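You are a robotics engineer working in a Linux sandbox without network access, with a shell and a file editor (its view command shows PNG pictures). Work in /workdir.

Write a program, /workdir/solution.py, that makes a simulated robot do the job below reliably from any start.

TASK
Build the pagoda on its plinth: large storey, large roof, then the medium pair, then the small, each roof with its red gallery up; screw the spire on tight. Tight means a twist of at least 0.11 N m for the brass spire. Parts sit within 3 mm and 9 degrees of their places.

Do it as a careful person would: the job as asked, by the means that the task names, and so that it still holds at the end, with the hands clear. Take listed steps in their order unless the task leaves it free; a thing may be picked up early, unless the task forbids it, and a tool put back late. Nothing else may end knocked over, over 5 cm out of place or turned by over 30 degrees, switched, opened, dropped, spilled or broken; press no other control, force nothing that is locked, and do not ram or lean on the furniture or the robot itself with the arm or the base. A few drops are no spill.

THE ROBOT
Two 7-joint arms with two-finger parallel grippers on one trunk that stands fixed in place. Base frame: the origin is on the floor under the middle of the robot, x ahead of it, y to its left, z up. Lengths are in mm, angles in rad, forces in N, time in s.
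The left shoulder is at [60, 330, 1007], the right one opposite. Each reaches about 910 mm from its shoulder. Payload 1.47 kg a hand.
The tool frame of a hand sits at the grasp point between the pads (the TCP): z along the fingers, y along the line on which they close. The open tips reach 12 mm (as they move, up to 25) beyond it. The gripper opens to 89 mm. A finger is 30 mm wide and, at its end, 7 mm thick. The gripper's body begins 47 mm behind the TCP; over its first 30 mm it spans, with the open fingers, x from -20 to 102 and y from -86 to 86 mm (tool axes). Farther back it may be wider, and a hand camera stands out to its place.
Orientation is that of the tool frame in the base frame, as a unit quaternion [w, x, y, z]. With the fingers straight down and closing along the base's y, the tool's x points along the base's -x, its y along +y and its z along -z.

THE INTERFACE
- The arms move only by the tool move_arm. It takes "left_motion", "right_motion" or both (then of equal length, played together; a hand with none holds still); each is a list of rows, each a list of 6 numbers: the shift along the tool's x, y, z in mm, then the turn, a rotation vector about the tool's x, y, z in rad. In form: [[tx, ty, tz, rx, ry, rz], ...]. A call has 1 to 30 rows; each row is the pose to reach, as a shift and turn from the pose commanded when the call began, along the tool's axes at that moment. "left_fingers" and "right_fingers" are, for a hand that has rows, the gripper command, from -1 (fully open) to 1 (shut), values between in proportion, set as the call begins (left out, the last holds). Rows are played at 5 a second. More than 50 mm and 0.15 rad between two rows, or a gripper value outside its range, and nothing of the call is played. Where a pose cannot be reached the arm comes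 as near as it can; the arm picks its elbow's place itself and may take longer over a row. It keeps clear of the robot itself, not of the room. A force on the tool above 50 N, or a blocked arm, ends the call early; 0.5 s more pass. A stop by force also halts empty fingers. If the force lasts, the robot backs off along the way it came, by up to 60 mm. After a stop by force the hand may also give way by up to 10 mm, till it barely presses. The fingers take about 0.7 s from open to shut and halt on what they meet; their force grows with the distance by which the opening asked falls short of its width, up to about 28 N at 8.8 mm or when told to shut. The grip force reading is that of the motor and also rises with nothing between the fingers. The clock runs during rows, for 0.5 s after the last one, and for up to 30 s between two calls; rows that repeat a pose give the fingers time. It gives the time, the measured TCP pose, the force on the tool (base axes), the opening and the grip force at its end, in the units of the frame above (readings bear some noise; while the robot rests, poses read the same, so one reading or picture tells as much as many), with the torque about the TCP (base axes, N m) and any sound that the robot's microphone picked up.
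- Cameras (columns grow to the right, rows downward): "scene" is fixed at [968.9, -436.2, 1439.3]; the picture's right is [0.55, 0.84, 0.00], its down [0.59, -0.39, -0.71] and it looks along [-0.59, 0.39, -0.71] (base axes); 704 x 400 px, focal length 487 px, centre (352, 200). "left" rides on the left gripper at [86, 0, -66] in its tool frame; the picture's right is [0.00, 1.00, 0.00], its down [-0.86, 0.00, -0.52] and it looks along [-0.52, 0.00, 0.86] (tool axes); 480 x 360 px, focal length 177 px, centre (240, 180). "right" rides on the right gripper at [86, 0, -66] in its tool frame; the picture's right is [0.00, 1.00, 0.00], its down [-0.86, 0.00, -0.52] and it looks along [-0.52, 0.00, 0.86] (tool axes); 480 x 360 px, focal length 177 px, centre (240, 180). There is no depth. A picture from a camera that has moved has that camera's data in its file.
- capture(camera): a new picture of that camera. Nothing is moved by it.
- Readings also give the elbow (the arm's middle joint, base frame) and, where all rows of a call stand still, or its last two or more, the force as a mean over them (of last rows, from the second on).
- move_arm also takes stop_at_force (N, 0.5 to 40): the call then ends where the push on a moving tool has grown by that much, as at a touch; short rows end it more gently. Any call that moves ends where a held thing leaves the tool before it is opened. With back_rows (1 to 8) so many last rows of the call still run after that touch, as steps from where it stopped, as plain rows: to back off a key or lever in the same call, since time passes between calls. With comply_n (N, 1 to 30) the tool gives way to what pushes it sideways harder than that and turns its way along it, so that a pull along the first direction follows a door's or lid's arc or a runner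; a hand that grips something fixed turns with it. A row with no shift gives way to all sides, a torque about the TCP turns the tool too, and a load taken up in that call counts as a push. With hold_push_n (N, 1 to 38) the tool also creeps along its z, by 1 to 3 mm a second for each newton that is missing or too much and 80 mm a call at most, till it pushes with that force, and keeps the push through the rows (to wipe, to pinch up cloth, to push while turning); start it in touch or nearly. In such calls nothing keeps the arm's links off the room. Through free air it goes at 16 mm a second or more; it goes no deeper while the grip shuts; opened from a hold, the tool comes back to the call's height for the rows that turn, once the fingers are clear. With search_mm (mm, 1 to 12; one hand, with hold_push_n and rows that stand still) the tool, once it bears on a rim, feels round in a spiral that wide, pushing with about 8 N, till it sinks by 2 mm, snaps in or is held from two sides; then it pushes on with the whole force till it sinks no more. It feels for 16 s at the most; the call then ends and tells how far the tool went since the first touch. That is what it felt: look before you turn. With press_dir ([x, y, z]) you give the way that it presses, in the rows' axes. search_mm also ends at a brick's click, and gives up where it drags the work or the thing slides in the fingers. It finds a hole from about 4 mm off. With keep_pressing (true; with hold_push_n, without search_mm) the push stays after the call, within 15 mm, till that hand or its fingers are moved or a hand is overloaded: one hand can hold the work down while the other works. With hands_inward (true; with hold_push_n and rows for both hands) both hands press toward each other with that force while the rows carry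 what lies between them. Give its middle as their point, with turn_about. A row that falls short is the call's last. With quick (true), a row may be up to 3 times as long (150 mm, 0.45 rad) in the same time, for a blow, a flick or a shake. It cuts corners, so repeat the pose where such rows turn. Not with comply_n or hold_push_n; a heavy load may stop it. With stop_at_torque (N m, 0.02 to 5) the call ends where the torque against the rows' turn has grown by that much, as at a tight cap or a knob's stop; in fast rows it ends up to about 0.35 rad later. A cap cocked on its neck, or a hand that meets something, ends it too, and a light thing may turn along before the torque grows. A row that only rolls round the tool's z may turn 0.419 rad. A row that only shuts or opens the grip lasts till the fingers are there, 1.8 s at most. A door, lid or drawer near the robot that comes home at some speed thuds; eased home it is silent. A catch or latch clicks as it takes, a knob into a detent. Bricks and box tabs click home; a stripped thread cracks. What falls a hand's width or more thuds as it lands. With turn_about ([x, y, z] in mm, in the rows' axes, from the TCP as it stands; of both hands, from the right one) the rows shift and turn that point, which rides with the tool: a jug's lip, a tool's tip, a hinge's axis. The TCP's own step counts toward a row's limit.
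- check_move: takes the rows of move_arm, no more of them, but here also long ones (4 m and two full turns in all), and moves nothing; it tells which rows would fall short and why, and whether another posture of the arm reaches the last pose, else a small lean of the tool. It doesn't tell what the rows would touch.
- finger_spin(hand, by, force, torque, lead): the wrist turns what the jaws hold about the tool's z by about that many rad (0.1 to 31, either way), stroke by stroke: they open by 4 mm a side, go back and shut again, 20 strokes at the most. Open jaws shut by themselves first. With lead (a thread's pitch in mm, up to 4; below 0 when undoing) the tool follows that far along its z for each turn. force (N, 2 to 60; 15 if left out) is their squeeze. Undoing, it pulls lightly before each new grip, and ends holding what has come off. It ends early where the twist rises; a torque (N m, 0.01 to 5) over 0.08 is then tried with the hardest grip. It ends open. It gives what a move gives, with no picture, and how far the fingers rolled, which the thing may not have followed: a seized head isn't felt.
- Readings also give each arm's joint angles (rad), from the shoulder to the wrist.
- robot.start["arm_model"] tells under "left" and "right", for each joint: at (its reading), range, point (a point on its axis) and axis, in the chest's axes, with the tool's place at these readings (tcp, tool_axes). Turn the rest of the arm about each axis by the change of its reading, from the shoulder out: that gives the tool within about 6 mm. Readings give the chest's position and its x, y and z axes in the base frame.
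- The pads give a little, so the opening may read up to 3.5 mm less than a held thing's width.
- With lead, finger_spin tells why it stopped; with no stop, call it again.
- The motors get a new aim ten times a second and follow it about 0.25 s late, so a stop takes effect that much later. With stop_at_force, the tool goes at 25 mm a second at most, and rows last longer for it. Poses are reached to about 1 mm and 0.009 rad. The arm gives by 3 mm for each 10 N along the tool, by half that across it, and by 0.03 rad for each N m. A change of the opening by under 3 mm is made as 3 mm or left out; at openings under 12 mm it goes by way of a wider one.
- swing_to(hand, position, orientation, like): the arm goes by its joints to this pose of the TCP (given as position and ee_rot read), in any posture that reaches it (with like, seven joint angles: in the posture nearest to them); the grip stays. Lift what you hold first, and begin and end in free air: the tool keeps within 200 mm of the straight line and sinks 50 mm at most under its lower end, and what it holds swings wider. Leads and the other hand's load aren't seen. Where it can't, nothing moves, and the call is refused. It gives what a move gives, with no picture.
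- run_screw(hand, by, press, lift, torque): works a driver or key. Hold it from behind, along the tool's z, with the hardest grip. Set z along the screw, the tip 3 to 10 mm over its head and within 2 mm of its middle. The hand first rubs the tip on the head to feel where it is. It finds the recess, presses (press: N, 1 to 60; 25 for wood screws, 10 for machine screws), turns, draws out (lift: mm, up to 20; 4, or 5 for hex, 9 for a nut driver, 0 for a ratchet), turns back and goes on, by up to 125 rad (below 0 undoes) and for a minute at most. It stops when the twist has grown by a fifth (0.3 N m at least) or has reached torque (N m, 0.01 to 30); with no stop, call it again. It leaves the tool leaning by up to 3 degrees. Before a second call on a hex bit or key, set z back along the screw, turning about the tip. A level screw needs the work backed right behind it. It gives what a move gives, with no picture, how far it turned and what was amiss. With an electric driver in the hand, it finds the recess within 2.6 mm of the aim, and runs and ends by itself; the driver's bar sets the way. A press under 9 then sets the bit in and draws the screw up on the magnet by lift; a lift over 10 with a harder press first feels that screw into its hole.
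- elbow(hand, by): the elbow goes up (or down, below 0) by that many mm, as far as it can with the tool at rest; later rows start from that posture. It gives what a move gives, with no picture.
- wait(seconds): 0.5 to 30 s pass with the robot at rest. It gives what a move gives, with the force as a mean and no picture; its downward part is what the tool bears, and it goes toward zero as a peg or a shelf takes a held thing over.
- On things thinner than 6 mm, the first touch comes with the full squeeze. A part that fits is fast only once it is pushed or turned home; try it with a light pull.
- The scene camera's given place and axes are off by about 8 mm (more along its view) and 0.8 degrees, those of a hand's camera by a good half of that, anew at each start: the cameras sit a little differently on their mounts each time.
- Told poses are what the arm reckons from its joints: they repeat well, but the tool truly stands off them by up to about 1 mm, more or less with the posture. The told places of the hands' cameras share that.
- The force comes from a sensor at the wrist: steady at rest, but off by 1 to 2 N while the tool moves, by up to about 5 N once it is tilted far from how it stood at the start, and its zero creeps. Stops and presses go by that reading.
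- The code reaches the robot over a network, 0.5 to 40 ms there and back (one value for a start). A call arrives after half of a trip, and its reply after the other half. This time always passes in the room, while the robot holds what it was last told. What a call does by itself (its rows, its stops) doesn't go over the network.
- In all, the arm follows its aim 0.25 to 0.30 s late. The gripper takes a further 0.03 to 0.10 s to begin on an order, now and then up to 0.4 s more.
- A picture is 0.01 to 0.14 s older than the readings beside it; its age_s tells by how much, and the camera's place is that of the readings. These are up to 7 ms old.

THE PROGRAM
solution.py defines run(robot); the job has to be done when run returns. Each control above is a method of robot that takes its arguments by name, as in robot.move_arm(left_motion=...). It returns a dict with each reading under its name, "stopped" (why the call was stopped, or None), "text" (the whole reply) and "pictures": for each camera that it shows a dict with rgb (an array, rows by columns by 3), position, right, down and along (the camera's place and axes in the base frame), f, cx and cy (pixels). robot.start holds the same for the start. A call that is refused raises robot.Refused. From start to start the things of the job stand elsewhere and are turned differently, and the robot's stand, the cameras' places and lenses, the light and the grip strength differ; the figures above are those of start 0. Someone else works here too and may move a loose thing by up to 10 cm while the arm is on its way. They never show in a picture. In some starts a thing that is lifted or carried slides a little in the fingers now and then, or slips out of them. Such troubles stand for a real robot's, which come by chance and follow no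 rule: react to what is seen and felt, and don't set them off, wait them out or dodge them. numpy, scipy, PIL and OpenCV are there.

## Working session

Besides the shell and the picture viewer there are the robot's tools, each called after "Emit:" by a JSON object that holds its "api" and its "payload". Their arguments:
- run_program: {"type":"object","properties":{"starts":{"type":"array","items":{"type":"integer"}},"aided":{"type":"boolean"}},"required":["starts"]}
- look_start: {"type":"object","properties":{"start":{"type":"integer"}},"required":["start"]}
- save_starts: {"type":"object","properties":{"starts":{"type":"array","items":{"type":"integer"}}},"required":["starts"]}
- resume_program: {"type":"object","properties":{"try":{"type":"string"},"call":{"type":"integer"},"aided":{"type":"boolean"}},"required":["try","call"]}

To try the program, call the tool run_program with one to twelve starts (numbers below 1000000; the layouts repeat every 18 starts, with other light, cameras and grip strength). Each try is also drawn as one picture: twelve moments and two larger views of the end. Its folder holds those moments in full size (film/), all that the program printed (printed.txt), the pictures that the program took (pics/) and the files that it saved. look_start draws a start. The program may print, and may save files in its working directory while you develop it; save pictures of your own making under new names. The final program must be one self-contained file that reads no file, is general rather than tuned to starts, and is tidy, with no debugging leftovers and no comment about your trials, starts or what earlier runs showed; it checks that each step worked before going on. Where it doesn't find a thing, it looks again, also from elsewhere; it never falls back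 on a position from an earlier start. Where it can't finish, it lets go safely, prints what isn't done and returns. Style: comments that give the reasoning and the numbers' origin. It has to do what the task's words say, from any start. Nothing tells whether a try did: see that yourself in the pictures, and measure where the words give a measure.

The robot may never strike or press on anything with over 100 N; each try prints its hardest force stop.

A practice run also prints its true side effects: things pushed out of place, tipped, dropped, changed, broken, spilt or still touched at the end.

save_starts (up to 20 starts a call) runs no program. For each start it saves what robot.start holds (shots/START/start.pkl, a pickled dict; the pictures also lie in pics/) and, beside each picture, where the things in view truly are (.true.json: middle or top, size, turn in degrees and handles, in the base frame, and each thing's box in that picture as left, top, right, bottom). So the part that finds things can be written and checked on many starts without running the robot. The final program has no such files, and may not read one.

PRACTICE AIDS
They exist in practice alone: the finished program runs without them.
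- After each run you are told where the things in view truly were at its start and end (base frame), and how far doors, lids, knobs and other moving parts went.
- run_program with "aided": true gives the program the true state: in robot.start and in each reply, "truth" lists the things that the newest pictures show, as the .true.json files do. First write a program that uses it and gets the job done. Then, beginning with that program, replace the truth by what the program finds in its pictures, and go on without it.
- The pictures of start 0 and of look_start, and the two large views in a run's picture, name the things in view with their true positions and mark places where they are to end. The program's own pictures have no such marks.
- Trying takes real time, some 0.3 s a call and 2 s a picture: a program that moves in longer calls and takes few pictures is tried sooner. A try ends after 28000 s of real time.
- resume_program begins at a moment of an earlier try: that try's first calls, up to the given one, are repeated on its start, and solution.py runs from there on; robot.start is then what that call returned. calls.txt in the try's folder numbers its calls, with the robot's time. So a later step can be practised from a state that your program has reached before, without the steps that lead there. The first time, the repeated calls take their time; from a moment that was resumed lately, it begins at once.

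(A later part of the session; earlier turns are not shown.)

```bash
cd /workdir && cat src/d_plan.py src/e_grasps.py
```

```text
FINGER_BALLS, HAND_BALLS = 12, 24


def gaps(centres, radii, boxes):
    """Distance of each ball from the nearest of the boxes (pose, half sizes)."""
    gap = np.full(centres.shape[:-1], 1e3)
    for pose, half in boxes:
        outside = np.abs((centres - pose[:3, 3]) @ pose[:3, :3]) - half
        gap = np.minimum(gap, norm(np.maximum(outside, 0)))
    return gap - radii


class Planner:
    """Chooses the arm, its posture and one of several routes for the tool."""

    def __init__(self, arms, corner):
        self.arms = arms
        self.active = arms[0]
        self.loose, self.pagoda = [], []
        self.variety = 0  # after a mishap, chance helps to choose another route
        self.room = [(frame([corner[0] + 115, corner[1] - 262, 1000]), [48, 200, 1000]),
                     (frame([corner[0] + 620, corner[1] - 225, 460]), [400, 200, 460]),
                     (frame([corner[0] + 620, corner[1] - 310, 650]), [400, 200, 650])]

    def strain(self, arm, joints, opening, at_pagoda=False):
        """0 for a posture with room to spare, 1 or more for one that is ruled out."""
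        centres, radii = arm.spheres(joints, opening)
        links = slice(HAND_BALLS, None)
        things = gaps(centres, radii, self.loose + self.pagoda)
        near = gaps(centres, radii, self.loose) if at_pagoda else things
        other = next(one for one in self.arms if one is not arm)
        balls, sizes = other.spheres(other.joints[None], other.opening)
        body = slice(FINGER_BALLS, None)
        apart = norm(centres[:, body, None] - balls[0, body]) - radii[body, None] - sizes[body]
        margins = (  # value, least allowed, comfortable
            (gaps(centres, radii, self.room).min(1), 10, 60),
            (near[:, :FINGER_BALLS].min(1), 0.5, 6),
            (near[:, FINGER_BALLS:HAND_BALLS].min(1), 3, 15),
            (things[:, links].min(1), 20, 60),
            ((centres[:, links, 2] - radii[links]).min(1) - TABLE_Z, 60, 120),
            (apart.min((1, 2)), 30, 70),
            (np.minimum(joints - arm.limits[:, 0], arm.limits[:, 1] - joints).min(1), 0.08, 0.35),
            (joints[:, 3], 0.52, 1.0))
        return np.max([np.maximum(0, (fine - value) / (fine - least))
                       for value, least, fine in margins], axis=0)

    def rate(self, arm, routes, opening, pagoda_from):
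        """Play each route from several postures; returns routes, postures and costs."""
        routes = np.array(routes)
        index = np.repeat(np.arange(len(routes)), 20)
        first = joints = arm.postures(routes[index, 0])
        worst, travel = np.zeros((2, len(index)))
        for leg in range(routes.shape[1] - 1):
            ways = np.array([between(route[leg], route[leg + 1]) for route in routes])
            steps = 1 + int(max(norm(ways[:, :3]).max() / 25, norm(ways[:, 3:]).max() / 0.15))
            for share in np.arange(1, steps + 1) / steps:
                if not len(index):
                    return index, first, worst
                goals = np.array([route[leg] @ frame(way[:3] * share, way[3:] * share)
                                  for route, way in zip(routes, ways)])[index]
                before = joints
                for _ in range(3):
                    joints, error = arm.step_toward(joints, goals)
                change = np.abs(joints - before).max(1)
                worst = np.maximum(worst, self.strain(arm, joints, opening, leg >= pagoda_from))
                keep = (worst < 1) & (error < 0.003) & (change < 0.45)
                index, first, joints, worst, travel = (
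                    values[keep] for values in (index, first, joints, worst, travel + change))
        return index, first, 4 * worst ** 2 + 0.1 * travel

    def swing_path(self, arm, goal):
        """Postures that lead the empty hand to the goal posture through free air."""
        start = arm.joints
        ends = arm.forward(np.array([start, goal]))[0][:, 2, 3]
        allowed = max(1.0, self.strain(arm, start[None], arm.opening)[0] + 0.05)
        share = np.linspace(0, 1, 41)[:, None]
        best = None
        for spread in [0] + [0.25] * 25 + [0.6] * 40:
            bow = RANDOM.normal(0, spread, 7)
            path = start + share * (goal - start) + np.sin(math.pi * share) * bow
            worst = self.strain(arm, path, arm.opening).max()
            lowest = arm.forward(path)[0][:, 2, 3].min()
            cost = 4 * worst ** 2 + 0.5 * norm(bow)
            if worst < allowed and lowest > min(ends.min(), TABLE_Z + POST_TOP + 45) - 10:
                if best is None or cost < best[0]:
                    best = cost, path
                if cost < 0.5:
                    break
        return None if best is None else best[1]

    def swing(self, arm, goal):
        path = self.swing_path(arm, goal)
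        if path is None:
            return False
        length = (np.abs(np.diff(path, axis=0)).sum(0) * [1, 1, 1, 1, 1, 1, 0.3]).max()
        stops = np.linspace(0, len(path) - 1, 2 + int(length / 0.5))[1:].astype(int)
        try:
            return not any(arm.swing(path[stop]) for stop in stops)
        except Trouble:
            log('refused', traceback.format_exc()[-200:])  #DBG
            return False

    def options(self, arm, routes, penalties, opening, pagoda_from=math.inf):
        """The arm's six best choices as (cost, arm, route's number, first posture)."""
        index, first, cost = self.rate(arm, routes, opening, pagoda_from)
        penalties = penalties + RANDOM.uniform(0, 0.4 * self.variety, len(routes))
        cost = cost + penalties[index] + 0.06 * norm(first - arm.joints)
        return [(cost[k], arm, index[k], first[k]) for k in np.argsort(cost)[:6]]

    def take(self, options):
        for cost, arm, choice, joints in sorted(options, key=lambda option: option[0]):
            log('  plan', arm.side, choice, round(cost, 2), joints.round(2))  #DBG
            if self.swing(arm, joints):
                return arm, choice
        raise NoWay("no arm has a clear way")

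    def park(self, arm):
        """Fold the arm in front of its shoulder, as far outward as there is room for."""
        outward = np.sign(arm.shoulder[1])
        choices = list(itertools.product((0, 20, 40, 60), range(0, 360, 60)))
        routes = [[frame(arm.shoulder, outward * bearing * DEG * Z) @ frame([250, 0, 70])
                   @ tool(heading * DEG, 0)] * 2 for bearing, heading in choices]
        self.take(self.options(arm, routes, [abs(bearing - 40) / 20 for bearing, _ in choices],
                               arm.opening))

    def begin(self, routes, penalties, opening, pagoda_from=math.inf):
        """Bring the best arm to the start of the best route; returns both."""
        options = self.options(self.active, routes, penalties, opening, pagoda_from)
        if not options or options[0][0] > 3:  # cramped: see whether the other arm does better
            self.park(self.active)
            options = [option for arm in self.arms
                       for option in self.options(arm, routes, penalties, opening, pagoda_from)]
        self.active, choice = self.take(options)
        return self.active, choice


# ---- Ways to hold and carry the parts. A way is (grasp, cost, the tool's route).

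CARRY = POST_TOP + 22  # height of a carried part's underside over the table
SPARE = 16  # the open fingers leave 8 mm on either side


def quarter_turns(pose, count=4):
    return [pose @ turn(k * 2 * math.pi / count * Z) for k in range(count)]


def from_above(grip, lowest, tilt=0.0, back=0.0):
    """The tool, tilted toward x and this far behind the z axis, its pads' corner at lowest."""
    height = lowest + tip_reach(grip) * math.cos(tilt) + 15 * abs(math.sin(tilt))
    return frame([-back, 0, height]) @ tool(0, tilt)


def grasps(part, seat):
    """Tool poses, in the part's frame, with which it can go down to its seat, and their costs."""
    if part.paint == BRASS:
        # Across the cup the pads end 2 mm under its base, so that they clear the gallery.
        across = frame([7 - tip_reach(part.grip), 0, 13], 90 * DEG * Y)
        return [(across @ turn(math.pi * Z), 0), (across, 1), (from_above(part.grip, 4), 0)]
    lowest = 13.5 if part.grip < part.width else 0.4 * part.height  # 13.5: just over the tiles
    # Over a low seat the post would run into the palm; at 33 degrees it passes ahead of it.
    leans = [(33, 13, 0)] if seat < 100 else [(30, 8, 0), (12, 0, 0.2), (-25, -4, 0.8)]
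    return [(from_above(part.grip, lowest, tilt * DEG, back), cost) for tilt, back, cost in leans]


def pickups(part, seat):
    """The ways down to the part and up again, with level pads and the hand above them."""
    alike = quarter_turns(part.pose)
    if part.grip == part.width:  # a storey is the same upside down
        alike += quarter_turns(part.pose @ frame(part.height * Z, math.pi * X))
    for (grasp, cost), pose in itertools.product(grasps(part, seat), alike):
        grip = pose @ grasp
        if abs(grip[2, 1]) < 0.1 and grip[2, 2] < -0.45:
            above = shifted(grip, (CARRY + 20 * (pose[2, 2] < 0.7)) * Z)
            yield grasp, cost, [above, grip, above]


def viewpoints(part, foot, grasp):
    """Two poses of a held part from which the camera sees past it to the post, in stereo."""
    if abs(grasp[2, 2]) < 0.5:  # with a level hand the camera looks down beyond the part
        ahead, height = -60, CARRY - 8
    else:  # otherwise under it; the more so, the lower the camera hangs
        ahead, height = part.width / 2 + (15 if grasp[0, 2] < 0.1 else -5), CARRY
    return [foot @ frame([ahead, aside, height]) for aside in (-28, 28)]


def ways_to_post(part, pagoda):
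    brass = part.paint == BRASS
    seat = pagoda.height + 6 * brass
    for (grasp, cost, route), foot in itertools.product(
            pickups(part, seat), quarter_turns(pagoda.levelled(pagoda.pose), 16 if brass else 4)):
        poses = viewpoints(part, foot, grasp) + [shifted(foot, CARRY * Z), shifted(foot, seat * Z)]
        yield grasp, cost, route + [pose @ grasp for pose in poses]


def ways_to_spots(part, pagoda, spots):
    """To put the part down elsewhere, lying as it usually does and turned in any way."""
    for (grasp, cost, route), spot, yaw in itertools.product(
            pickups(part, pagoda.height), spots, range(0, 360, 60)):
        down = frame([*spot, 0], yaw * DEG * Z) @ part.rests[0] @ grasp
        if down[2, 2] < -0.45:
            yield grasp, cost + 0.05 * spots.index(spot), route + [shifted(down, CARRY * Z), down]
```

```bash
cd /workdir && cat src/f_bench.py src/g_stack.py
```

```text
# ---- Keeping track of the table

MOUNT_DOUBT = (5, 5, 5, 0.01, 0.01, 0.01)
ON_TABLE = (4, 4, 0.7, 0.004, 0.004, 0.1)
SEEN = 0.33  # a true fit scores 0.45 to 0.8


class Bench:
    """What is known of the things on the table, and the looking that keeps it true."""

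    def __init__(self, robot):
        readings = dict(robot.start)
        self.robot = robot
        self.arms = [Arm(robot, side, readings) for side in ("left", "right")]
        self.mounts = {name: Estimate(np.eye(4), MOUNT_DOUBT)
                       for name in ("scene", "left", "right")}
        self.calibrated = set()
        self.pagoda, *self.loose = make_things()
        self.spire = self.loose[-1]
        self.tiers = [(10, POST_TOP), (88, 22)]  # widths and tops of the pagoda's bulk
        self.planner = self.region = None

    @property
    def things(self):
        return [thing for thing in (self.pagoda, *self.loose) if thing.pose is not None]

    def look(self, arm=None):
        name = arm.side if arm else "scene"
        return View(self.robot.capture(camera=name)["pictures"][name], self.mounts[name], arm)

    def measure(self, views, thing, doubt=ON_TABLE, least=1):
        """Refine a thing's pose; False unless so many views agree on it near where it was."""
        if thing.pose is None:
            return False
        thing.set(thing.pose if thing.holder else thing.levelled(thing.pose), doubt)
        sightings = [sight(view, thing, self.things) for view in views]
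        note(self, sightings)  #DBG
        if min(one.quality for one in sightings) < SEEN: log('  poor', thing.name, [round(one.quality, 2) for one in sightings])  #DBG
        sightings = [one for one in sightings if one.quality > SEEN]
        if len(sightings) < least:
            return False
        adjust([(one, thing) for one in sightings])
        report(self, thing, sightings)  #DBG
        return sum(one.miss(thing.pose) < 1 for one in sightings) >= least

    def check_on_post(self, views, part):
        """Find out whether the part sits on top of what is built so far."""
        before, rise = part.pose, 2 * (part is self.spire)  # its thread takes it down by 4 mm
        seat = self.pagoda.pose @ frame((self.pagoda.height + rise) * Z)
        part.set(seat, (1, 1, 1 + rise, 0.005, 0.005, 0.02))
        sightings = [sight(view, part, self.things) for view in views]
        note(self, sightings)  #DBG
        log('  on post?', part.name, *['%.2f/%.1f %s %s' % (one.quality, one.showing, (one.pose - seat)[:3, 3].round(), 'Y' if one.lies_at(seat) else 'n') for one in sightings])  #DBG
        part.on_post = any(one.quality > 0.42 and one.lies_at(seat) for one in sightings)
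        part.pose = seat if part.on_post else before
        return part.on_post

    def add_to_pagoda(self, part):
        pagoda = self.pagoda
        self.loose.remove(part)
        pagoda.shape.add(part.shape, pagoda.height)
        self.tiers += [(part.width, pagoda.height + 4), (part.grip, pagoda.height + part.height)]
        pagoda.paint, pagoda.height = part.paint, pagoda.height + part.height

    def mark_obstacles(self, but=None):
        self.planner.loose = [part.bounds for part in self.loose
                              if part is not but and part.pose is not None]
        if self.pagoda.pose is not None:
            self.planner.pagoda = [(self.pagoda.pose, (width / 2, width / 2, top))
                                   for width, top in self.tiers]
        if self.spire.on_post:
            self.planner.pagoda.append(self.spire.bounds)

    def free_spots(self, part):
        """Three places of bare table, as near as can be to a handy one before the plinth."""
        view, grid = self.look(), table_grid(self.region, 0)
        size = (part.width + 30) // 3
        room = cv2.blur(view.values(view.wood, grid), (size, size), borderType=cv2.BORDER_CONSTANT)
        places = grid[room > 0.8][:, :2]
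        for thing in self.things:
            if thing is not part:  # 0.7 of a square's width reaches its corners
                places = places[norm(places - thing.middle[:2])
                                > 0.7 * (part.width + thing.width) + 35]
        handy, spots = (self.pagoda.middle[0] - 120, self.pagoda.middle[1] / 2), []
        while len(places) and len(spots) < 3:
            spots.append(places[norm(places - handy).argmin()].tolist())
            places = places[norm(places - spots[-1]) > 70]
        log('  spots', spots)  #DBG
        return spots

    def plan(self, part, ways, opening, pagoda_from=math.inf):
        """Bring an arm with a calibrated camera to the start of the best of the part's ways."""
        for _ in range(len(self.arms) + 1):
            self.mark_obstacles(but=part)
            choices = list(ways(part, self.pagoda))
            if not choices:
                raise NoWay(f"the {part.name} lies so that it can't be gripped")
            grips, costs, routes = zip(*choices)
            arm, choice = self.planner.begin(routes, costs, opening, pagoda_from)
            if arm in self.calibrated:
                break
            self.calibrate(arm)
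        return arm, grips[choice], routes[choice]

    def overlook(self, centre, arm=None):
        """Three pictures from above, shifted, turned and tilted, and one from the scene camera."""
        height = TABLE_Z + 270 + 60 * self.spire.on_post
        routes, costs = [], []
        for heading, (x, y) in itertools.product(
                range(0, 360, 45), ((0, 0), (-90, 0), (-60, 120), (-60, -120), (-190, 0))):
            above = frame([centre[0] + x, centre[1] + y, height], heading * DEG * Z)
            routes.append([above @ frame([0, -40, 0]) @ tool(-55 * DEG, 0),
                           above @ frame([-50, 0, 0]) @ tool(0, 25 * DEG),
                           above @ frame([0, 40, 0]) @ tool(55 * DEG, 0)])
            costs.append((math.hypot(x, y) / 140) ** 2)
        self.mark_obstacles()
        if arm:
            _, choice = self.planner.take(self.planner.options(arm, routes, costs, FULL_OPENING))
        else:
            arm, choice = self.planner.begin(routes, costs, FULL_OPENING)
        views = []
        for pose in routes[choice]:
            arm.go(pose, opening=FULL_OPENING, rest=1)
            views.append(self.look(arm))
        return views + [self.look()]

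    def calibrate(self, arm):
        """Find how the cameras truly sit: only then do turned views agree on the things."""
        views = self.overlook(self.pagoda.middle, arm)
        things = [thing for thing in self.things if not thing.on_post]
        for thing in things:
            thing.set(thing.levelled(thing.pose), (10, 10, 0.5, 0.002, 0.002, 0.1))
        pairs = [(sight(view, thing, self.things, (8, 8, 4, 0.01, 0.01, 0.08)), thing)
                 for view in views for thing in things]
        note(self, [s for s, _ in pairs])  #DBG
        pairs = [(one, thing) for one, thing in pairs if one.quality > 0.42 and one.showing > 0.5]
        mounts = self.mounts[arm.side], self.mounts["scene"]
        for _ in range(2):  # the second time without things that were misread or moved
            for mount in mounts:
                mount.set(mount.pose, MOUNT_DOUBT)
            adjust(pairs, mounts)
            log('  calib', len(pairs), 'mount', between(np.eye(4), mounts[0].pose) * [1, 1, 1, 1e3, 1e3, 1e3], np.sqrt(np.diag(mounts[0].covariance))[:3], 'res', np.percentile([0] + [one.miss(thing.pose) for one, thing in pairs], [50, 90, 100]))  #DBG
            pairs = [(one, thing) for one, thing in pairs if one.miss(thing.pose) < 0.7]
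        if np.diag(mounts[0].covariance).max() > 1:
            raise Trouble(f"the {arm.side} camera could not be calibrated")
        self.calibrated.add(arm)

    def find(self, views, things):
        """Look for the things all over the table; returns those that were found."""
        screens = [] if self.pagoda in things else [self.pagoda]
        found = find_things(views, things, self.region, screens)
        note(self, list(found.values()))  #DBG
        for thing, sighting in found.items():
            thing.set(thing.levelled(sighting.pose), ON_TABLE)
        log('  find', *['%s %s%s' % (t.name, np.sort(find_things.table[i])[::-1][:2], (t.middle[:2].round(), round(t.pose[2, 2], 1)) if t in found else 'MISSING') for i, t in enumerate(things)])  #DBG
        return found

    def take_stock(self):
        """Look at everything anew, from one place after another, till the next part is found."""
        part, standing = self.loose[0], False
        spots = [thing.middle for thing in (self.pagoda, part) if thing.pose is not None]
        for spot in spots + [self.region[0] + (200, y) for y in (250, 500, 100, 750)]:
            try:
                views = self.overlook(spot)
            except NoWay:
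                continue
            if not standing:
                standing = self.measure(views, self.pagoda, least=2)
                if not standing and self.find(views, [self.pagoda]):
                    standing = True
                    self.measure(views, self.pagoda)
                if standing and self.check_on_post(views, part):
                    return
            if standing and part in self.find(views, self.loose):
                return
        part.tumbled = True
        raise Trouble(f"the {(part if standing else self.pagoda).name} is not to be found")

    def first_look(self):
        """Find the table and the things before anything moves."""
        views = [self.look(arm) for arm in self.arms] + [self.look()]
        align(views[2], views[:2])
        corner = find_corner(views)
        log('corner', corner)  #DBG
        self.region = np.array([corner - 30, corner + (450, 900)])
        self.planner = Planner(self.arms, corner)
        self.find(views, [self.pagoda, *self.loose])

    def survey(self):
        if not self.planner:
            self.first_look()
        self.mark_obstacles()
        self.planner.park(self.arms[1])
        if len(self.things) <= len(self.loose):
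            self.take_stock()
        self.calibrate(self.planner.active)


# ---- Stacking

IN_HAND = (3, 1, 3, 0.003, 0.08, 0.003)  # the pads leave a part free to slide and to pivot
UNPIVOTED = (3, 1, 3, 0.003, 0.003, 0.003)


class Errand:
    """One attempt to pick a part up and carry it along the best of some ways."""

    def __init__(self, bench, part, ways, **options):
        self.bench, self.part, self.pagoda = bench, part, bench.pagoda
        if part.pose is None:
            raise Lost(part)
        self.arm, self.grasp, self.route = bench.plan(part, ways, part.grip + SPARE, **options)
        self.origin = self.route[1] @ np.linalg.inv(self.grasp)

    def pick(self):
        """Come down on the part, looking twice on the way as it may be moved, and grip it."""
        arm, part, grasp = self.arm, self.part, self.grasp
        arm.way_out = [self.route[2]]
        unturned = np.linalg.inv(self.origin) @ part.pose  # the route may use a like side of it
        for height in (100, 32):
            arm.go(shifted(self.origin @ grasp, height * Z), opening=part.grip + SPARE, rest=1)
            if not self.bench.measure([self.bench.look(arm)], part):
                raise Lost(part)
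            part.pose = part.levelled(part.pose)
            self.origin = part.pose @ np.linalg.inv(unturned)
            change = between(self.route[1], self.origin @ grasp)
            if norm(change[:3]) > 12 or norm(change[3:]) > 0.2:  # the route no longer holds
                raise Lost(part)
        goal = self.origin @ grasp
        arm.go(shifted(goal, 28 * Z), goal, step=5, stop_at_force=5)
        arm.set_fingers(0)
        log('  grip', arm.opening, arm.read('grip_force'), 'off', between(goal, arm.pose) * [1, 1, 1, 57, 57, 57])  #DBG
        if abs(arm.opening - part.grip) > 1.8:  # the parts' widths lie 2.7 mm or more apart
            self.release()
            raise Lost(part)
        pivot = between(goal, arm.pose) * (1, 0, 1, 0, 1, 0)  # the pads square the rest
        part.holder, part.pose = arm, np.linalg.inv(grasp @ frame(pivot[:3], pivot[3:]))

    def carry(self):
        self.arm.go(shifted(self.arm.pose, 20 * Z), step=8)
        self.arm.go(*self.route[2:4])
        self.arm.way_out = [self.route[3], self.route[2]]

    def release(self):
        arm, part = self.arm, self.part
        if part.holder:
            part.holder, part.pose = None, arm.pose @ part.pose
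        arm.set_fingers(part.grip + SPARE)

    def set_down(self, place):
        """Lower the part by feel, as it may hang lower than is known, and let it go."""
        arm, part = self.arm, self.part
        down = place @ np.linalg.inv(part.pose)
        arm.move(shifted(down, 40 * Z), step=20)
        arm.move(shifted(down, -3 * Z), step=3, stop_at_force=3)
        self.release()
        part.pose = part.levelled(part.pose)
        arm.way_out = [shifted(arm.pose, 40 * Z), shifted(down, CARRY * Z)]

    def give_up(self):
        """Take the part back to where it came from, unless it has fallen or is on the post."""
        arm, part = self.arm, self.part
        *aside, height = (arm.pose @ part.pose - self.pagoda.pose)[:3, 3]
        log('  give up', arm.opening, round(norm(aside)), round(height))  #DBG
        if norm(aside) < 10 and height < POST_TOP:
            arm.way_out.insert(0, shifted(arm.pose, (CARRY - height) * Z))
        elif arm.opening > 3:
            arm.withdraw()
            self.set_down(self.origin)
        self.release()
        part.pose, part.tumbled = part.levelled(part.pose), True

    def run(self):
        self.pick()
        try:
            self.carry()
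            self.deliver()
        except Trouble:
            if self.part.holder:
                self.give_up()
            raise


class Relay(Errand):
    """Moves a part to a handier place, for when no arm can take it straight to the post."""

    def __init__(self, bench, part):
        spots = bench.free_spots(part)
        super().__init__(bench, part, lambda *things: ways_to_spots(*things, spots))

    def deliver(self):
        self.set_down(self.route[4] @ np.linalg.inv(self.grasp))
        self.arm.withdraw()


class Delivery(Errand):
    """Puts a part on the post."""

    def __init__(self, bench, part):
        super().__init__(bench, part, ways_to_post, pagoda_from=5)
        self.foot = self.pagoda.levelled(self.route[-1] @ np.linalg.inv(self.grasp))

    def holding_at(self, height, offset=np.eye(4)):
        """The tool's pose that holds the part on the post's axis, this high over the table."""
        return self.foot @ offset @ frame(height * Z) @ np.linalg.inv(self.part.pose)

    def deliver(self):
        arm, part, bench = self.arm, self.part, self.bench
        for _ in range(3):  # a part that misses the post may have slid, so each try aims anew
            self.aim()
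            arm.go(self.holding_at(CARRY), self.holding_at(POST_TOP + 5), step=15)
            arm.go(self.holding_at(POST_TOP + 4), rest=1)  # a short move ends more exactly
            if self.perch() if part is bench.spire else self.thread():
                break
            arm.go(self.holding_at(CARRY), step=5, stop_at_force=4)
        else:
            raise Trouble(f"the {part.name} does not go onto the post")
        arm.way_out = [self.holding_at(CARRY)]
        if part is bench.spire:  # draw the fingers off it first
            away = arm.pose @ frame(-70 * Z)
            arm.way_out = [away, shifted(away, 30 * Z)]
        self.release()
        arm.withdraw()
        if not bench.check_on_post([bench.look(arm), bench.look()], part):
            part.tumbled = True
            raise Lost(part)

    def aim(self):
        """Measure the held part and the pagoda with the same camera, so that its errors cancel."""
        arm, bench, part, pagoda = self.arm, self.bench, self.part, self.pagoda
        views = []
        for pose in viewpoints(part, self.foot, self.grasp):
            arm.go(pose @ np.linalg.inv(part.pose), rest=1)
            views.append(bench.look(arm))
        gripped = part.pose
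        if not bench.measure(views[1:], part, IN_HAND):
            part.pose = gripped
            raise Trouble(f"the {part.name} sits askew in the fingers")
        if norm(between(gripped, part.pose)[3:]) < 1.2 * DEG:  # within what one picture tells
            part.pose = gripped
            bench.measure(views[1:], part, UNPIVOTED)
        slid = between(np.linalg.inv(self.grasp), part.pose)
        if norm(slid[:3]) > 3 or norm(slid[3:]) > 0.05: log('  SLID', slid * [1, 1, 1, 57, 57, 57])  #DBG
        if norm(slid[:3]) > 12 or norm(slid[3:]) > 15 * DEG:
            raise Trouble(f"the {part.name} has slid in the fingers")
        facing = turn(between(pagoda.levelled(pagoda.pose), self.foot)[3:])
        if not bench.measure(views, pagoda, least=2):
            raise Lost(pagoda)
        # The post is plumb, and what is measured best is the place of its top.
        self.foot = pagoda.levelled(pagoda.pose @ facing)
        self.foot[:3, 3] = apply(pagoda.pose, POST_TOP * Z) - POST_TOP * Z

    def lower(self, height, step, force, offset):
        """Lower the part till it meets this force; returns the height at which it ends."""
        arm, part = self.arm, self.part
        arm.move(self.holding_at(height, offset), step=step, stop_at_force=force)
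        log('   lower', height, '->', round((arm.pose @ part.pose - self.foot)[2, 3], 1), arm.read('contact_force'))  #DBG
        if abs(arm.opening - part.grip) > 3:
            raise Lost(part)
        return (arm.pose @ part.pose - self.foot)[2, 3]

    def thread(self):
        """Slowly over stud and taper (they end at 162), briskly down, slowly onto the seat."""
        seat = self.pagoda.height
        for twist, force in ((0, 4), (3, 6), (-3, 6), (0, 9)):  # the hole has 2 degrees of play
            twisted = turn(twist * DEG * Z)
            height = self.lower(157, 1.5, force, twisted)
            if height < 159:
                break
            if height > POST_TOP - 4:  # it stands on the stud: the hole was missed
                return False
            self.arm.go(shifted(self.arm.pose, 3 * Z))
        else:
            return False
        for force in (4, 7):
            if height > seat + 8:
                height = self.lower(seat + 5, 5, force, twisted)
        return height < seat + 10 and self.lower(seat - 3, 1, 4, twisted) < seat + 2

    def perch(self):
        """Set the spire on the stud: unless it has missed, it sinks 5 mm, down to the thread."""
        for aside in ((0, 0), (1.5, 0), (-1.5, 0), (0, 1.5), (0, -1.5)):
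            moved = frame([*aside, 0])
            if any(aside):
                self.arm.go(shifted(self.arm.pose, 4 * Z), self.holding_at(POST_TOP + 3, moved))
            if self.lower(POST_TOP - 8, 0.7, 3, moved) < POST_TOP - 2.5:
                return True
        return False
```

```bash
cd /workdir && cat src/h_screw.py src/i_job.py src/z_dbg.py
```

```text
# ---- Screwing

FLAT_ANGLE = 36 * DEG  # the cup has ten flats
STROKE = 90 * DEG
LOOSE_GRIP = 42  # 8 mm clear of the cup on either side
SEATED = 0.05  # N m; the free thread takes under 0.03
TIGHT = 0.15  # N m; 0.11 is asked, a reading is good to 0.02, the plinth slides at 0.2


def ways_to_spire(spire, pagoda):
    """In from the side, since high over a far plinth is out of reach; then the strokes."""
    grasp = from_above(spire.grip, 10.5)  # 6.5 mm up the cup, while that stands 4 mm high
    for foot, side in itertools.product(quarter_turns(pagoda.levelled(pagoda.pose), 16), (-1, 1)):
        low = shifted(foot, pagoda.height * Z) @ grasp
        beside = low @ frame([side * 70, 0, -2])
        yield grasp, 0, [shifted(beside, 20 * Z), beside, low,
                         low @ turn(-1.15 * STROKE * Z), low, low @ turn(1.3 * STROKE * Z)]


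class Screwing:
    """Turns the spire down and tight.

    Nothing holds the plinth but its weight. A side push of 1.4 N at the spire tips it onto
    an edge, and then it turns along at once. So after each grip the hand yields to that push.
    """

    def __init__(self, bench):
        self.bench, self.spire, self.pagoda = bench, bench.spire, bench.pagoda
        self.arm, _, self.route = bench.plan(self.spire, ways_to_spire, LOOSE_GRIP, 1)
        self.zero = None

    def run(self):
        arm, bench = self.arm, self.bench
        self.reach_in()
        for _ in range(24):  # the thread has four turns, or 16 strokes
            if self.stroke() and self.tighten():
                break
        else:
            raise Trouble("the spire does not get tight")
        arm.withdraw()
        views = [bench.look(arm), bench.look()]
        if not (bench.measure(views, self.pagoda) and bench.check_on_post(views, self.spire)):
            raise Lost(self.spire)

    def reach_in(self):
        arm, bench = self.arm, self.bench
        arm.go(self.route[0], opening=LOOSE_GRIP, rest=1)
        views = [bench.look(arm), bench.look()]
        if not (bench.measure(views[:1], self.pagoda) and bench.check_on_post(views, self.spire)):
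            raise Lost(self.spire)
        moved = (apply(self.pagoda.pose, POST_TOP * Z) - self.route[2][:3, 3]) * (1, 1, 0)
        start, beside, low = (shifted(pose, moved) for pose in self.route[:3])
        arm.way_out = [beside, start]
        arm.go(beside, low, step=5, stop_at_force=4)
        arm.way_out = [low, beside, start]
        self.grip()  # the pads feel only the push across them; the first stroke does the other way
        arm.set_fingers(LOOSE_GRIP)
        self.roll_back()

    @property
    def rolled(self):
        """How far the hand has rolled from where the strokes begin."""
        return between(self.route[2], self.arm.pose)[5] + STROKE

    def roll_back(self):
        """Go back by whole flats, so that the pads meet the cup as before, and look."""
        self.arm.roll(-FLAT_ANGLE * round(self.rolled / FLAT_ANGLE - 0.2), 0.4)
        self.plinth_turn()

    def plinth_turn(self):
        """How far the plinth has turned along since the last look."""
        before = self.pagoda.pose
        if not self.bench.measure([self.bench.look(self.arm)], self.pagoda):
            raise Lost(self.pagoda)
        return -between(before, self.pagoda.pose)[5]

    @property
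    def load(self):
        return self.arm.load - self.zero

    def ease(self, angle):
        """Roll a little and yield to the side push: 0.15 mm a newton is the arm's own give."""
        self.arm.roll(angle, angle, shift=np.r_[0.2 * self.load[:2], 0])
        self.seq.append(self.load[[0, 1, 3]])  #DBG

    def grip(self):
        arm = self.arm
        arm.call("wait", seconds=0.5)
        self.zero = arm.load
        arm.set_fingers(0)
        if abs(arm.opening - self.spire.grip) > 1.8:
            raise Lost(self.spire)
        self.seq = [self.load[[0, 1, 3]]]  #DBG
        for _ in range(8):
            if norm(self.load[:2]) > 0.4 and self.load[3] < SEATED:
                self.ease(0.025)  # without a roll the arm ignores shifts of under 1 mm
        log('    grip', arm.opening, *self.seq)  #DBG

    def stroke(self):
        """A quarter turn, so that grips take turns at centring both ways; True at the seat."""
        arm = self.arm
        self.grip()
        stopped = arm.roll(STROKE, 0.1, shift=0.25 * Z, stop_at_torque=SEATED)  # the pitch is 1 mm
        log('  stroke', round(self.rolled, 2), self.load, (stopped or '')[:60])  #DBG
        arm.set_fingers(LOOSE_GRIP)
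        if stopped or self.rolled > 1.3 * STROKE:
            self.roll_back()
        return stopped

    def tighten(self):
        """Turn on in steps that add 0.017 N m each, till two readings say tight.

        A stop by torque won't do here: the hand runs on and then comes back, undoing it.
        """
        self.grip()
        twists, tight = [], False
        for count in range(1, 31):
            self.ease(0.04)
            twists.append(self.load[3])
            tight = sum(twist >= TIGHT for twist in twists) >= 2
            if tight or count % 6 == 0 and self.plinth_turn() > 5 * DEG:
                break
            if count >= 10 and max(twists) < SEATED:  # a false alarm
                break
        log('  tighten', self.arm.opening, np.array(twists), '\n   push', np.array([norm(s[:2]) for s in self.seq]), 'fz', self.load[2])  #DBG
        self.arm.set_fingers(LOOSE_GRIP)
        return tight


# ---- The job

ATTEMPTS = 5  # at each step


def fit(bench, part):
    if not part.on_post:
        try:
            delivery = Delivery(bench, part)
        except NoWay:
            log('RELAY')  #DBG
            Relay(bench, part).run()
            delivery = Delivery(bench, part)
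        delivery.run()
    if part is bench.spire:
        save(bench)  #DBG
        Screwing(bench).run()
    bench.add_to_pagoda(part)


def let_go(bench):
    """Open the working hand, which by now carries nothing, and take it out into free air."""
    if bench.planner:
        arm = bench.planner.active
        arm.set_fingers(max(arm.opening, LOOSE_GRIP))
        arm.withdraw()


def persist(bench, step, *arguments):
    """Do a step; after a mishap get clear, look again and try anew. Returns what went wrong."""
    for attempt in range(ATTEMPTS):
        try:
            if attempt and bench.planner:
                bench.planner.variety = attempt
                let_go(bench)
                bench.take_stock()
            step(*arguments)
            bench.planner.variety = 0
            return None
        except Trouble as trouble:
            log('TROUBLE', trouble)  #DBG
            last = trouble
    return last


def run(robot):
    bench = Bench(robot)
    load(bench)  #DBG
    trouble = persist(bench, bench.survey)
    for part in list(bench.loose):
        if not trouble:
            log(part.name); save(bench)  #DBG
            trouble = persist(bench, fit, bench, part)
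    if trouble:
        print(f"Not done, as {trouble}. Still to be fitted:",
              ", ".join(part.name for part in bench.loose))
        with contextlib.suppress(Trouble):
            let_go(bench)
    else:
        print("The pagoda is built and its spire is tight.")


import pickle, time, base64, traceback
np.set_printoptions(precision=2, suppress=True, linewidth=250)
LOG, NOTES, STATES = [], [], {}
RESUME = None
def log(*a):
    line = ' '.join(str(v) for v in a)
    LOG.append('%3d %4.0f ' % (Spy.calls, Spy.t) + line)
    if any(k in line for k in ('TROUBLE', 'SLID', 'RELAY', 'refused')): print(LOG[-1][:130])
class Spy:
    calls, t, T, born = 0, 0, {}, time.time()
    def __init__(s, r):
        s.r, s.start, s.Refused, s.pics = r, dict(r.start), r.Refused, []
        Spy.T.update({t['name']: t for t in r.start.get('truth') or []})
    def __getattr__(s, n):
        def f(**kw):
            if Spy.calls > 1000 or time.time() - Spy.born > 3600: raise RuntimeError('DBG cap')
            o = getattr(s.r, n)(**kw); Spy.calls += 1; Spy.t = o.get('t', Spy.t)
            Spy.T.update({t['name']: t for t in o.get('truth') or []})
            if n != 'capture':
                x = [l for l in o['text'].split('\n') if l and not l.startswith(('left_', 'right_', 't:', 'chest', 'left joints', 'right joints')) and 'mean' not in l and 'as much as was asked' not in l]
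                if x: log('     >', n, ' | '.join(x)[:260])
            return o
        return f
_run, _survey = run, Bench.survey
def run(robot):
    spy = Spy(robot)
    if RESUME:
        states = pickle.loads(base64.b64decode(RESUME)); o = robot.wait(seconds=0.5)
        Spy.state = min(states, key=lambda s: np.abs(np.r_[s['joints'][0], s['joints'][1]] - np.r_[o['left_joint angles'], o['right_joint angles']]).sum())
        spy.start.update(o); spy.start['arm_model'] = Spy.state['model']; Spy.calls = Spy.state['call'] + 1
    try: _run(spy)
    except Exception: log('CRASH', traceback.format_exc()); print(traceback.format_exc()[-600:])
    open('log.txt', 'w').write('\n'.join(LOG) + '\n')
    pickle.dump(NOTES, open('notes.pkl', 'wb')); pickle.dump(STATES, open('states.pkl', 'wb')); print('calls', Spy.calls, 't', Spy.t, 'cpu', round(time.process_time()), 'real', round(time.time() - Spy.born))
def save(b):
    L = lambda a: None if a is None else np.array(a).tolist()
    STATES[Spy.calls] = dict(call=Spy.calls, model=b.robot.start['arm_model'], joints=[L(a.joints) for a in b.arms], mounts={k: L(m.pose) for k, m in b.mounts.items()}, calibrated=[a.side for a in b.calibrated], active=b.planner.active.side, corner=L(b.region[0] + 30), things={t.name: (L(t.pose), t.on_post, t.tumbled) for t in (b.pagoda, *b.loose)})
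    log('  state', Spy.calls)
def load(b):
    if not RESUME: return
    s = Spy.state; corner = np.array(s['corner'])
    b.region = np.array([corner - 30, corner + (450, 900)]); b.planner = Planner(b.arms, corner)
    for k, m in s['mounts'].items(): b.mounts[k].pose = np.array(m)
    b.calibrated = {a for a in b.arms if a.side in s['calibrated']}; b.planner.active = next(a for a in b.arms if a.side == s['active'])
    for t in (b.pagoda, *b.loose):
        if t.name in s['things']:
            p, t.on_post, t.tumbled = s['things'][t.name]; t.set(None if p is None else np.array(p), ON_TABLE)
        else: b.add_to_pagoda(t)
    b.survey = lambda: None
def note(job, sightings):
    for g in sightings:
        v = g.view
        if not hasattr(v, 'rec'):
            v.rec = dict(rgb=v.rgb.astype(np.uint8), f=v.f, centre=v.centre, told=v.told, hand=v.hand, cover=v.cover, cam=[k for k, m in job.mounts.items() if m is v.mount][0])
    NOTES.append([dict(view=g.view.rec, mount=g.view.mount.pose, name=g.thing.name, held=bool(g.thing.holder), pose=g.pose, prior=g.pose if g.thing.pose is None else g.thing.pose, quality=g.quality, showing=g.showing, call=Spy.calls, height=job.pagoda.height, truth=dict(Spy.T), others=[(t.name, t.pose, bool(t.holder)) for t in job.things]) for g in sightings])
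def report(job, thing, sightings):
    name = {'plinth': 'pagoda plinth', 'spire': 'brass spire'}.get(thing.name) or thing.name.replace(' ', ' pagoda ')
    pose = sightings[-1].view.hand @ thing.pose if thing.holder else thing.pose
    c = apply(pose, (92.5 if thing is job.pagoda else thing.height / 2) * Z); t = Spy.T.get(name); sp = Spy.T.get('brass spire')
    p = NOTES[-1][0]['prior']
    log('  saw', thing.name, np.array([s.quality for s in sightings]), 'res', np.array([s.miss(thing.pose) for s in sightings]), 'moved', (thing.pose - p)[:3, 3].round(1), (Rotation.from_matrix(thing.pose[:3, :3] @ p[:3, :3].T).as_rotvec() / DEG).round(1), *(('err', (c - t['centre']).round(1)) if t else ()), *(('TRUE yaw', t['yaw'], 'spire', sp['yaw'], sp['centre']) if t and sp and job.spire.on_post else ()))
```

```bash
cd /workdir && cat dev/sub.py dev/resume.py dev/show.py dev/t6.py && ls runs dev && ls runs/016_start4 && cat runs/016_start4/log.txt | tail -50 | cut -c1-220
```

```text
def sub(p,*pairs):
    p='/workdir/src/'+p; s=open(p).read()
    for a,b in pairs:
        assert s.count(a)==1,(s.count(a),a)
        s=s.replace(a,b)
    open(p,'w').write(s)
def cut(p,a,b,new):
    p='/workdir/src/'+p; s=open(p).read(); i=s.index(a); j=s.index(b,i+1) if b else len(s)
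    open(p,'w').write(s[:i]+new+s[j:])
"""python3 dev/resume.py RUN:CALL ... -> debug solution.py that continues from these states"""
import sys,pickle,base64,os
os.system('/workdir/build.sh')
S=[]
for a in sys.argv[1:]:
    r,c=a.split(':'); st=pickle.load(open(f'/workdir/runs/{r}/states.pkl','rb')); c=max(st) if c=='last' else int(c); S.append(st[c]); print(r,c)
s=open('/workdir/solution.py').read().replace('RESUME = None','RESUME = %r'%base64.b64encode(pickle.dumps(S)).decode())
open('/workdir/solution.py','w').write(s)
import sys; sys.path.insert(0,'/workdir/dev')
from data import *
N=pickle.load(open(sys.argv[1]+'/notes.pkl','rb')); calls=eval(sys.argv[2]); z=float(sys.argv[3]); crop=int(sys.argv[4]); ims=[]
for grp in N:
    for n in grp:
        if n['call'] in calls and (len(sys.argv)<7 or sys.argv[6] in n['name']):
            g=resight(n,refine=False); ims.append(draw(g.view,[g],z,crop or None))
mont(ims,int(sys.argv[5]))
import sys; sys.path.insert(0,'/workdir/dev')
from data import *
ims=[]
for f in sorted(glob.glob(sys.argv[1]+'/notes.pkl')):
  for grp in pickle.load(open(f,'rb')):
    for n in grp:
      if n['name']=='spire' and n['held']:
        v=review(n); t,o=world(n); t.set(n['prior'],UNPIVOTED); g=sight(v,t,o); adjust([(g,t)])
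        print(f[5:15],n['call'],round(g.quality,2),between(n['prior'],t.pose)[:3],round(g.miss(t.pose),2),np.sqrt(np.diag(t.covariance))[:3]); g.pose=t.pose
        ims.append(draw(v,[g],5,640)[:,200:440])
mont(ims[-10:],5)
dev:
cal8.pkl
data.py
dims.py
dims2.py
e1.py
e2.py
e3.py
e4.py
e5.py
e6.py
ebase.py
explib.py
mont.py
ortho.py
resume.py
show.py
src_015
sub.py
t.py
t1.py
t2.py
t3.py
t4.py
t5.py
t6.py
vis0.py

runs:
002_start13
003_start8
004_start5
005_start5
006_start5
007_start5
008_start5
009_start5
010_start5
011_start5
012_start5
013_start5
014_start0
014_start3
015_start1
015_start2
015_start3
015_start4
016_start1
016_start13
016_start2
016_start3
016_start4
016_start9
017_start9
calls.txt
film.png
log.txt
notes.pkl
printed.txt
solution.py
states.pkl
104  165   plan left 4 0.32 [ 0.16  0.38  0.27  1.52 -0.67  1.44 -1.2 ]
109  173   saw medium storey [0.91] res [0.17] moved [ 0.9 -0.   0.3] [ 0.1 -0.1  0.4] err [0.8 0.3 0.3]
111  174   saw medium storey [0.87] res [0.12] moved [-0.5  0.1  0.3] [ 0.1 -0.   0.2] err [0.3 0.5 0.3]
113  177   grip 44.2 27.6 off [-0.41 -0.3  -0.39 -0.19  0.25  0.16]
119  185   saw medium storey [0.81] res [0.23] moved [-0.1  0.3 -0.2] [ 0.  -0.2 -0.1] err [-0.1  0.5  0. ]
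119  185   saw medium storey [0.81] res [0.21] moved [-0.1  0.3 -0.2] [ 0.  -0.1 -0.1] err [-0.1  0.5 -0. ]
119  185   saw plinth [0.79 0.68] res [0.22 0.24] moved [0.9 0.1 0.5] [-0.2  0.1  3.4] err [-0.   0.3 -0. ]
122  191    lower 157 -> 167.1 [-0.5  1.  -0.3]
124  195    lower 157 -> 159.7 [-3.1  1.7  4. ]
126  197    lower 157 -> 157.4 [-1.4 -0.4  0.3]
127  201    lower 82 -> 81.9 [ 0.4 -2.6  0.8]
128  203    lower 74 -> 76.8 [-0.3 -1.1  0.7]
132  207   on post? medium storey (np.float64(0.83), 0.91, array([ 0.3, -0.2,  0.5])) (np.float64(0.62), 0.84, array([ 0.5, -1. , -0.6]))
132  207 medium roof
132  207   state 132
132  207   plan left 42 2.68 [ 0.3   0.83  0.73  1.01 -0.81  1.13  0.73]
136  213   saw medium roof [0.75] res [0.14] moved [-0.8 -0.5 -0.7] [ 0.  -0.   0.4] err [-0.4 -0.1 -1.2]
138  215   saw medium roof [0.77] res [0.2] moved [ 0.2  0.2 -0.2] [ 0.1 -0.  -0.2] err [-0.2  0.1 -0.7]
140  218   grip 40.0 27.7 off [ 0.24 -0.04 -0.41 -0.04  0.15  0.2 ]
142  222      > move_arm heard: thud | stopped in row 8 (left hand): the held thing left the tool; the commanded pose is now the measured one
142  222   give up 0.0 67 206
143  223 TROUBLE a move was stopped in row 8 (left hand): the held thing left the tool; the commanded pose is now the measured one
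145  226   plan left 6 1.12 [ 0.23  0.83  0.83  0.82 -0.58  1.67 -2.51]
154  237   saw plinth [0.6  0.61 0.61 0.6 ] res [0.35 0.35 0.41 0.57] moved [0.8 1.  0.6] [ 0.  -0.3 -0.3] err [0.2 2.  0.1]
154  237   on post? medium roof (np.float64(0.32), 0.94, array([ -3.9,  -0.8, -15. ])) (np.float64(0.21), 0.8, array([ -2. , -13.2, -18.5])) (np.float64(0.28), 0.93, array([ -4.8,  -6.3, -13.1])) (np.float64(0.23), 0.96,
154  237   find medium roof [0.86 0.39](array([748., -98.]), np.float64(-1.0)) small storey [0.99 0.25](array([ 524., -156.]), np.float64(1.0)) small roof [1.92 0.  ](array([533.,  54.]), np.float64(1.0)) spire [1.26 0.5
154  237 RELAY
155  237   spots [[642.0, -153.0], [669.0, 156.0], [621.0, -222.0]]
155  237 TROUBLE the medium roof lies so that it can't be gripped
156  249   plan left 6 0.96 [ 0.28  0.79  0.68  0.83 -0.46  1.64 -2.55]
165  259   saw plinth [0.6  0.61 0.59 0.6 ] res [0.34 0.34 0.39 0.59] moved [-0.1  0.1  0.5] [ 0.  -0.2  0.1] err [0.3 2.  0. ]
165  259   on post? medium roof (np.float64(0.31), 0.95, array([ -5.5,  -0.8, -12.2])) (np.float64(0.23), 0.83, array([ -7.6, -15.2, -13.3])) (np.float64(0.22), 0.94, array([-7.9, -4.8, -4.3])) (np.float64(0.39), 0.81, a
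165  259   find medium roof [0.76 0.35](array([748., -98.]), np.float64(-1.0)) small storey [1.   0.17](array([ 524., -156.]), np.float64(1.0)) small roof [1.91 0.07](array([533.,  54.]), np.float64(1.0)) spire [1.23 0.5
165  259 RELAY
166  259   spots [[642.0, -153.0], [669.0, 156.0], [621.0, -222.0]]
166  259 TROUBLE the medium roof lies so that it can't be gripped
167  271   plan left 31 1.35 [ 1.31  0.51 -0.97  1.4   0.42  1.45  0.96]
177  282   saw plinth [0.61 0.56 0.6  0.61] res [0.37 0.43 0.42 0.59] moved [0.4 0.1 0. ] [ 0.2 -0.1 -0.2] err [ 0.9  1.9 -0.5]
177  282   on post? medium roof (np.float64(0.38), 0.83, array([-8.4,  8.1,  4.9])) (np.float64(0.18), 0.92, array([-6.2, 10.9, -9.8])) (np.float64(0.22), 0.94, array([-15.5,   7.1,   7.7])) (np.float64(0.2), 0.95, array
177  282   find medium roof [0.75 0.3 ](array([749., -99.]), np.float64(-1.0)) small storey [1.5  0.18](array([ 525., -155.]), np.float64(1.0)) small roof [1.98 0.  ](array([534.,  54.]), np.float64(1.0)) spire [0.94 0.0
177  282 RELAY
178  282   spots [[642.0, -153.0], [669.0, 156.0], [621.0, -222.0]]
178  282 TROUBLE the medium roof lies so that it can't be gripped
179  293   plan left 6 1.3 [ 0.73  0.73 -0.31  0.84  0.21  1.6  -2.81]
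190  309   saw plinth [0.61 0.6  0.59 0.6 ] res [0.39 0.37 0.41 0.59] moved [-0.4 -0.2  0.8] [ 0.1 -0.2  0.1] err [0.3 1.9 0.3]
190  309   on post? medium roof (np.float64(0.3), 0.94, array([ -3.5,  -0.4, -13.2])) (np.float64(0.17), 0.86, array([-20.8,  -6.1, -16.7])) (np.float64(0.21), 0.94, array([-9.2, -5.7, -0.7])) (np.float64(0.17), 0.92, ar
190  309   find medium roof [0.83 0.36](array([761., -94.]), np.float64(-0.7)) small storey [0.99 0.13](array([ 525., -156.]), np.float64(1.0)) small roof [1.94 0.  ](array([534.,  54.]), np.float64(1.0)) spire [1.18 0.4
190  309 RELAY
191  309   spots [[642.0, -153.0], [672.0, 156.0], [621.0, -222.0]]
191  309 TROUBLE the medium roof lies so that it can't be gripped
```

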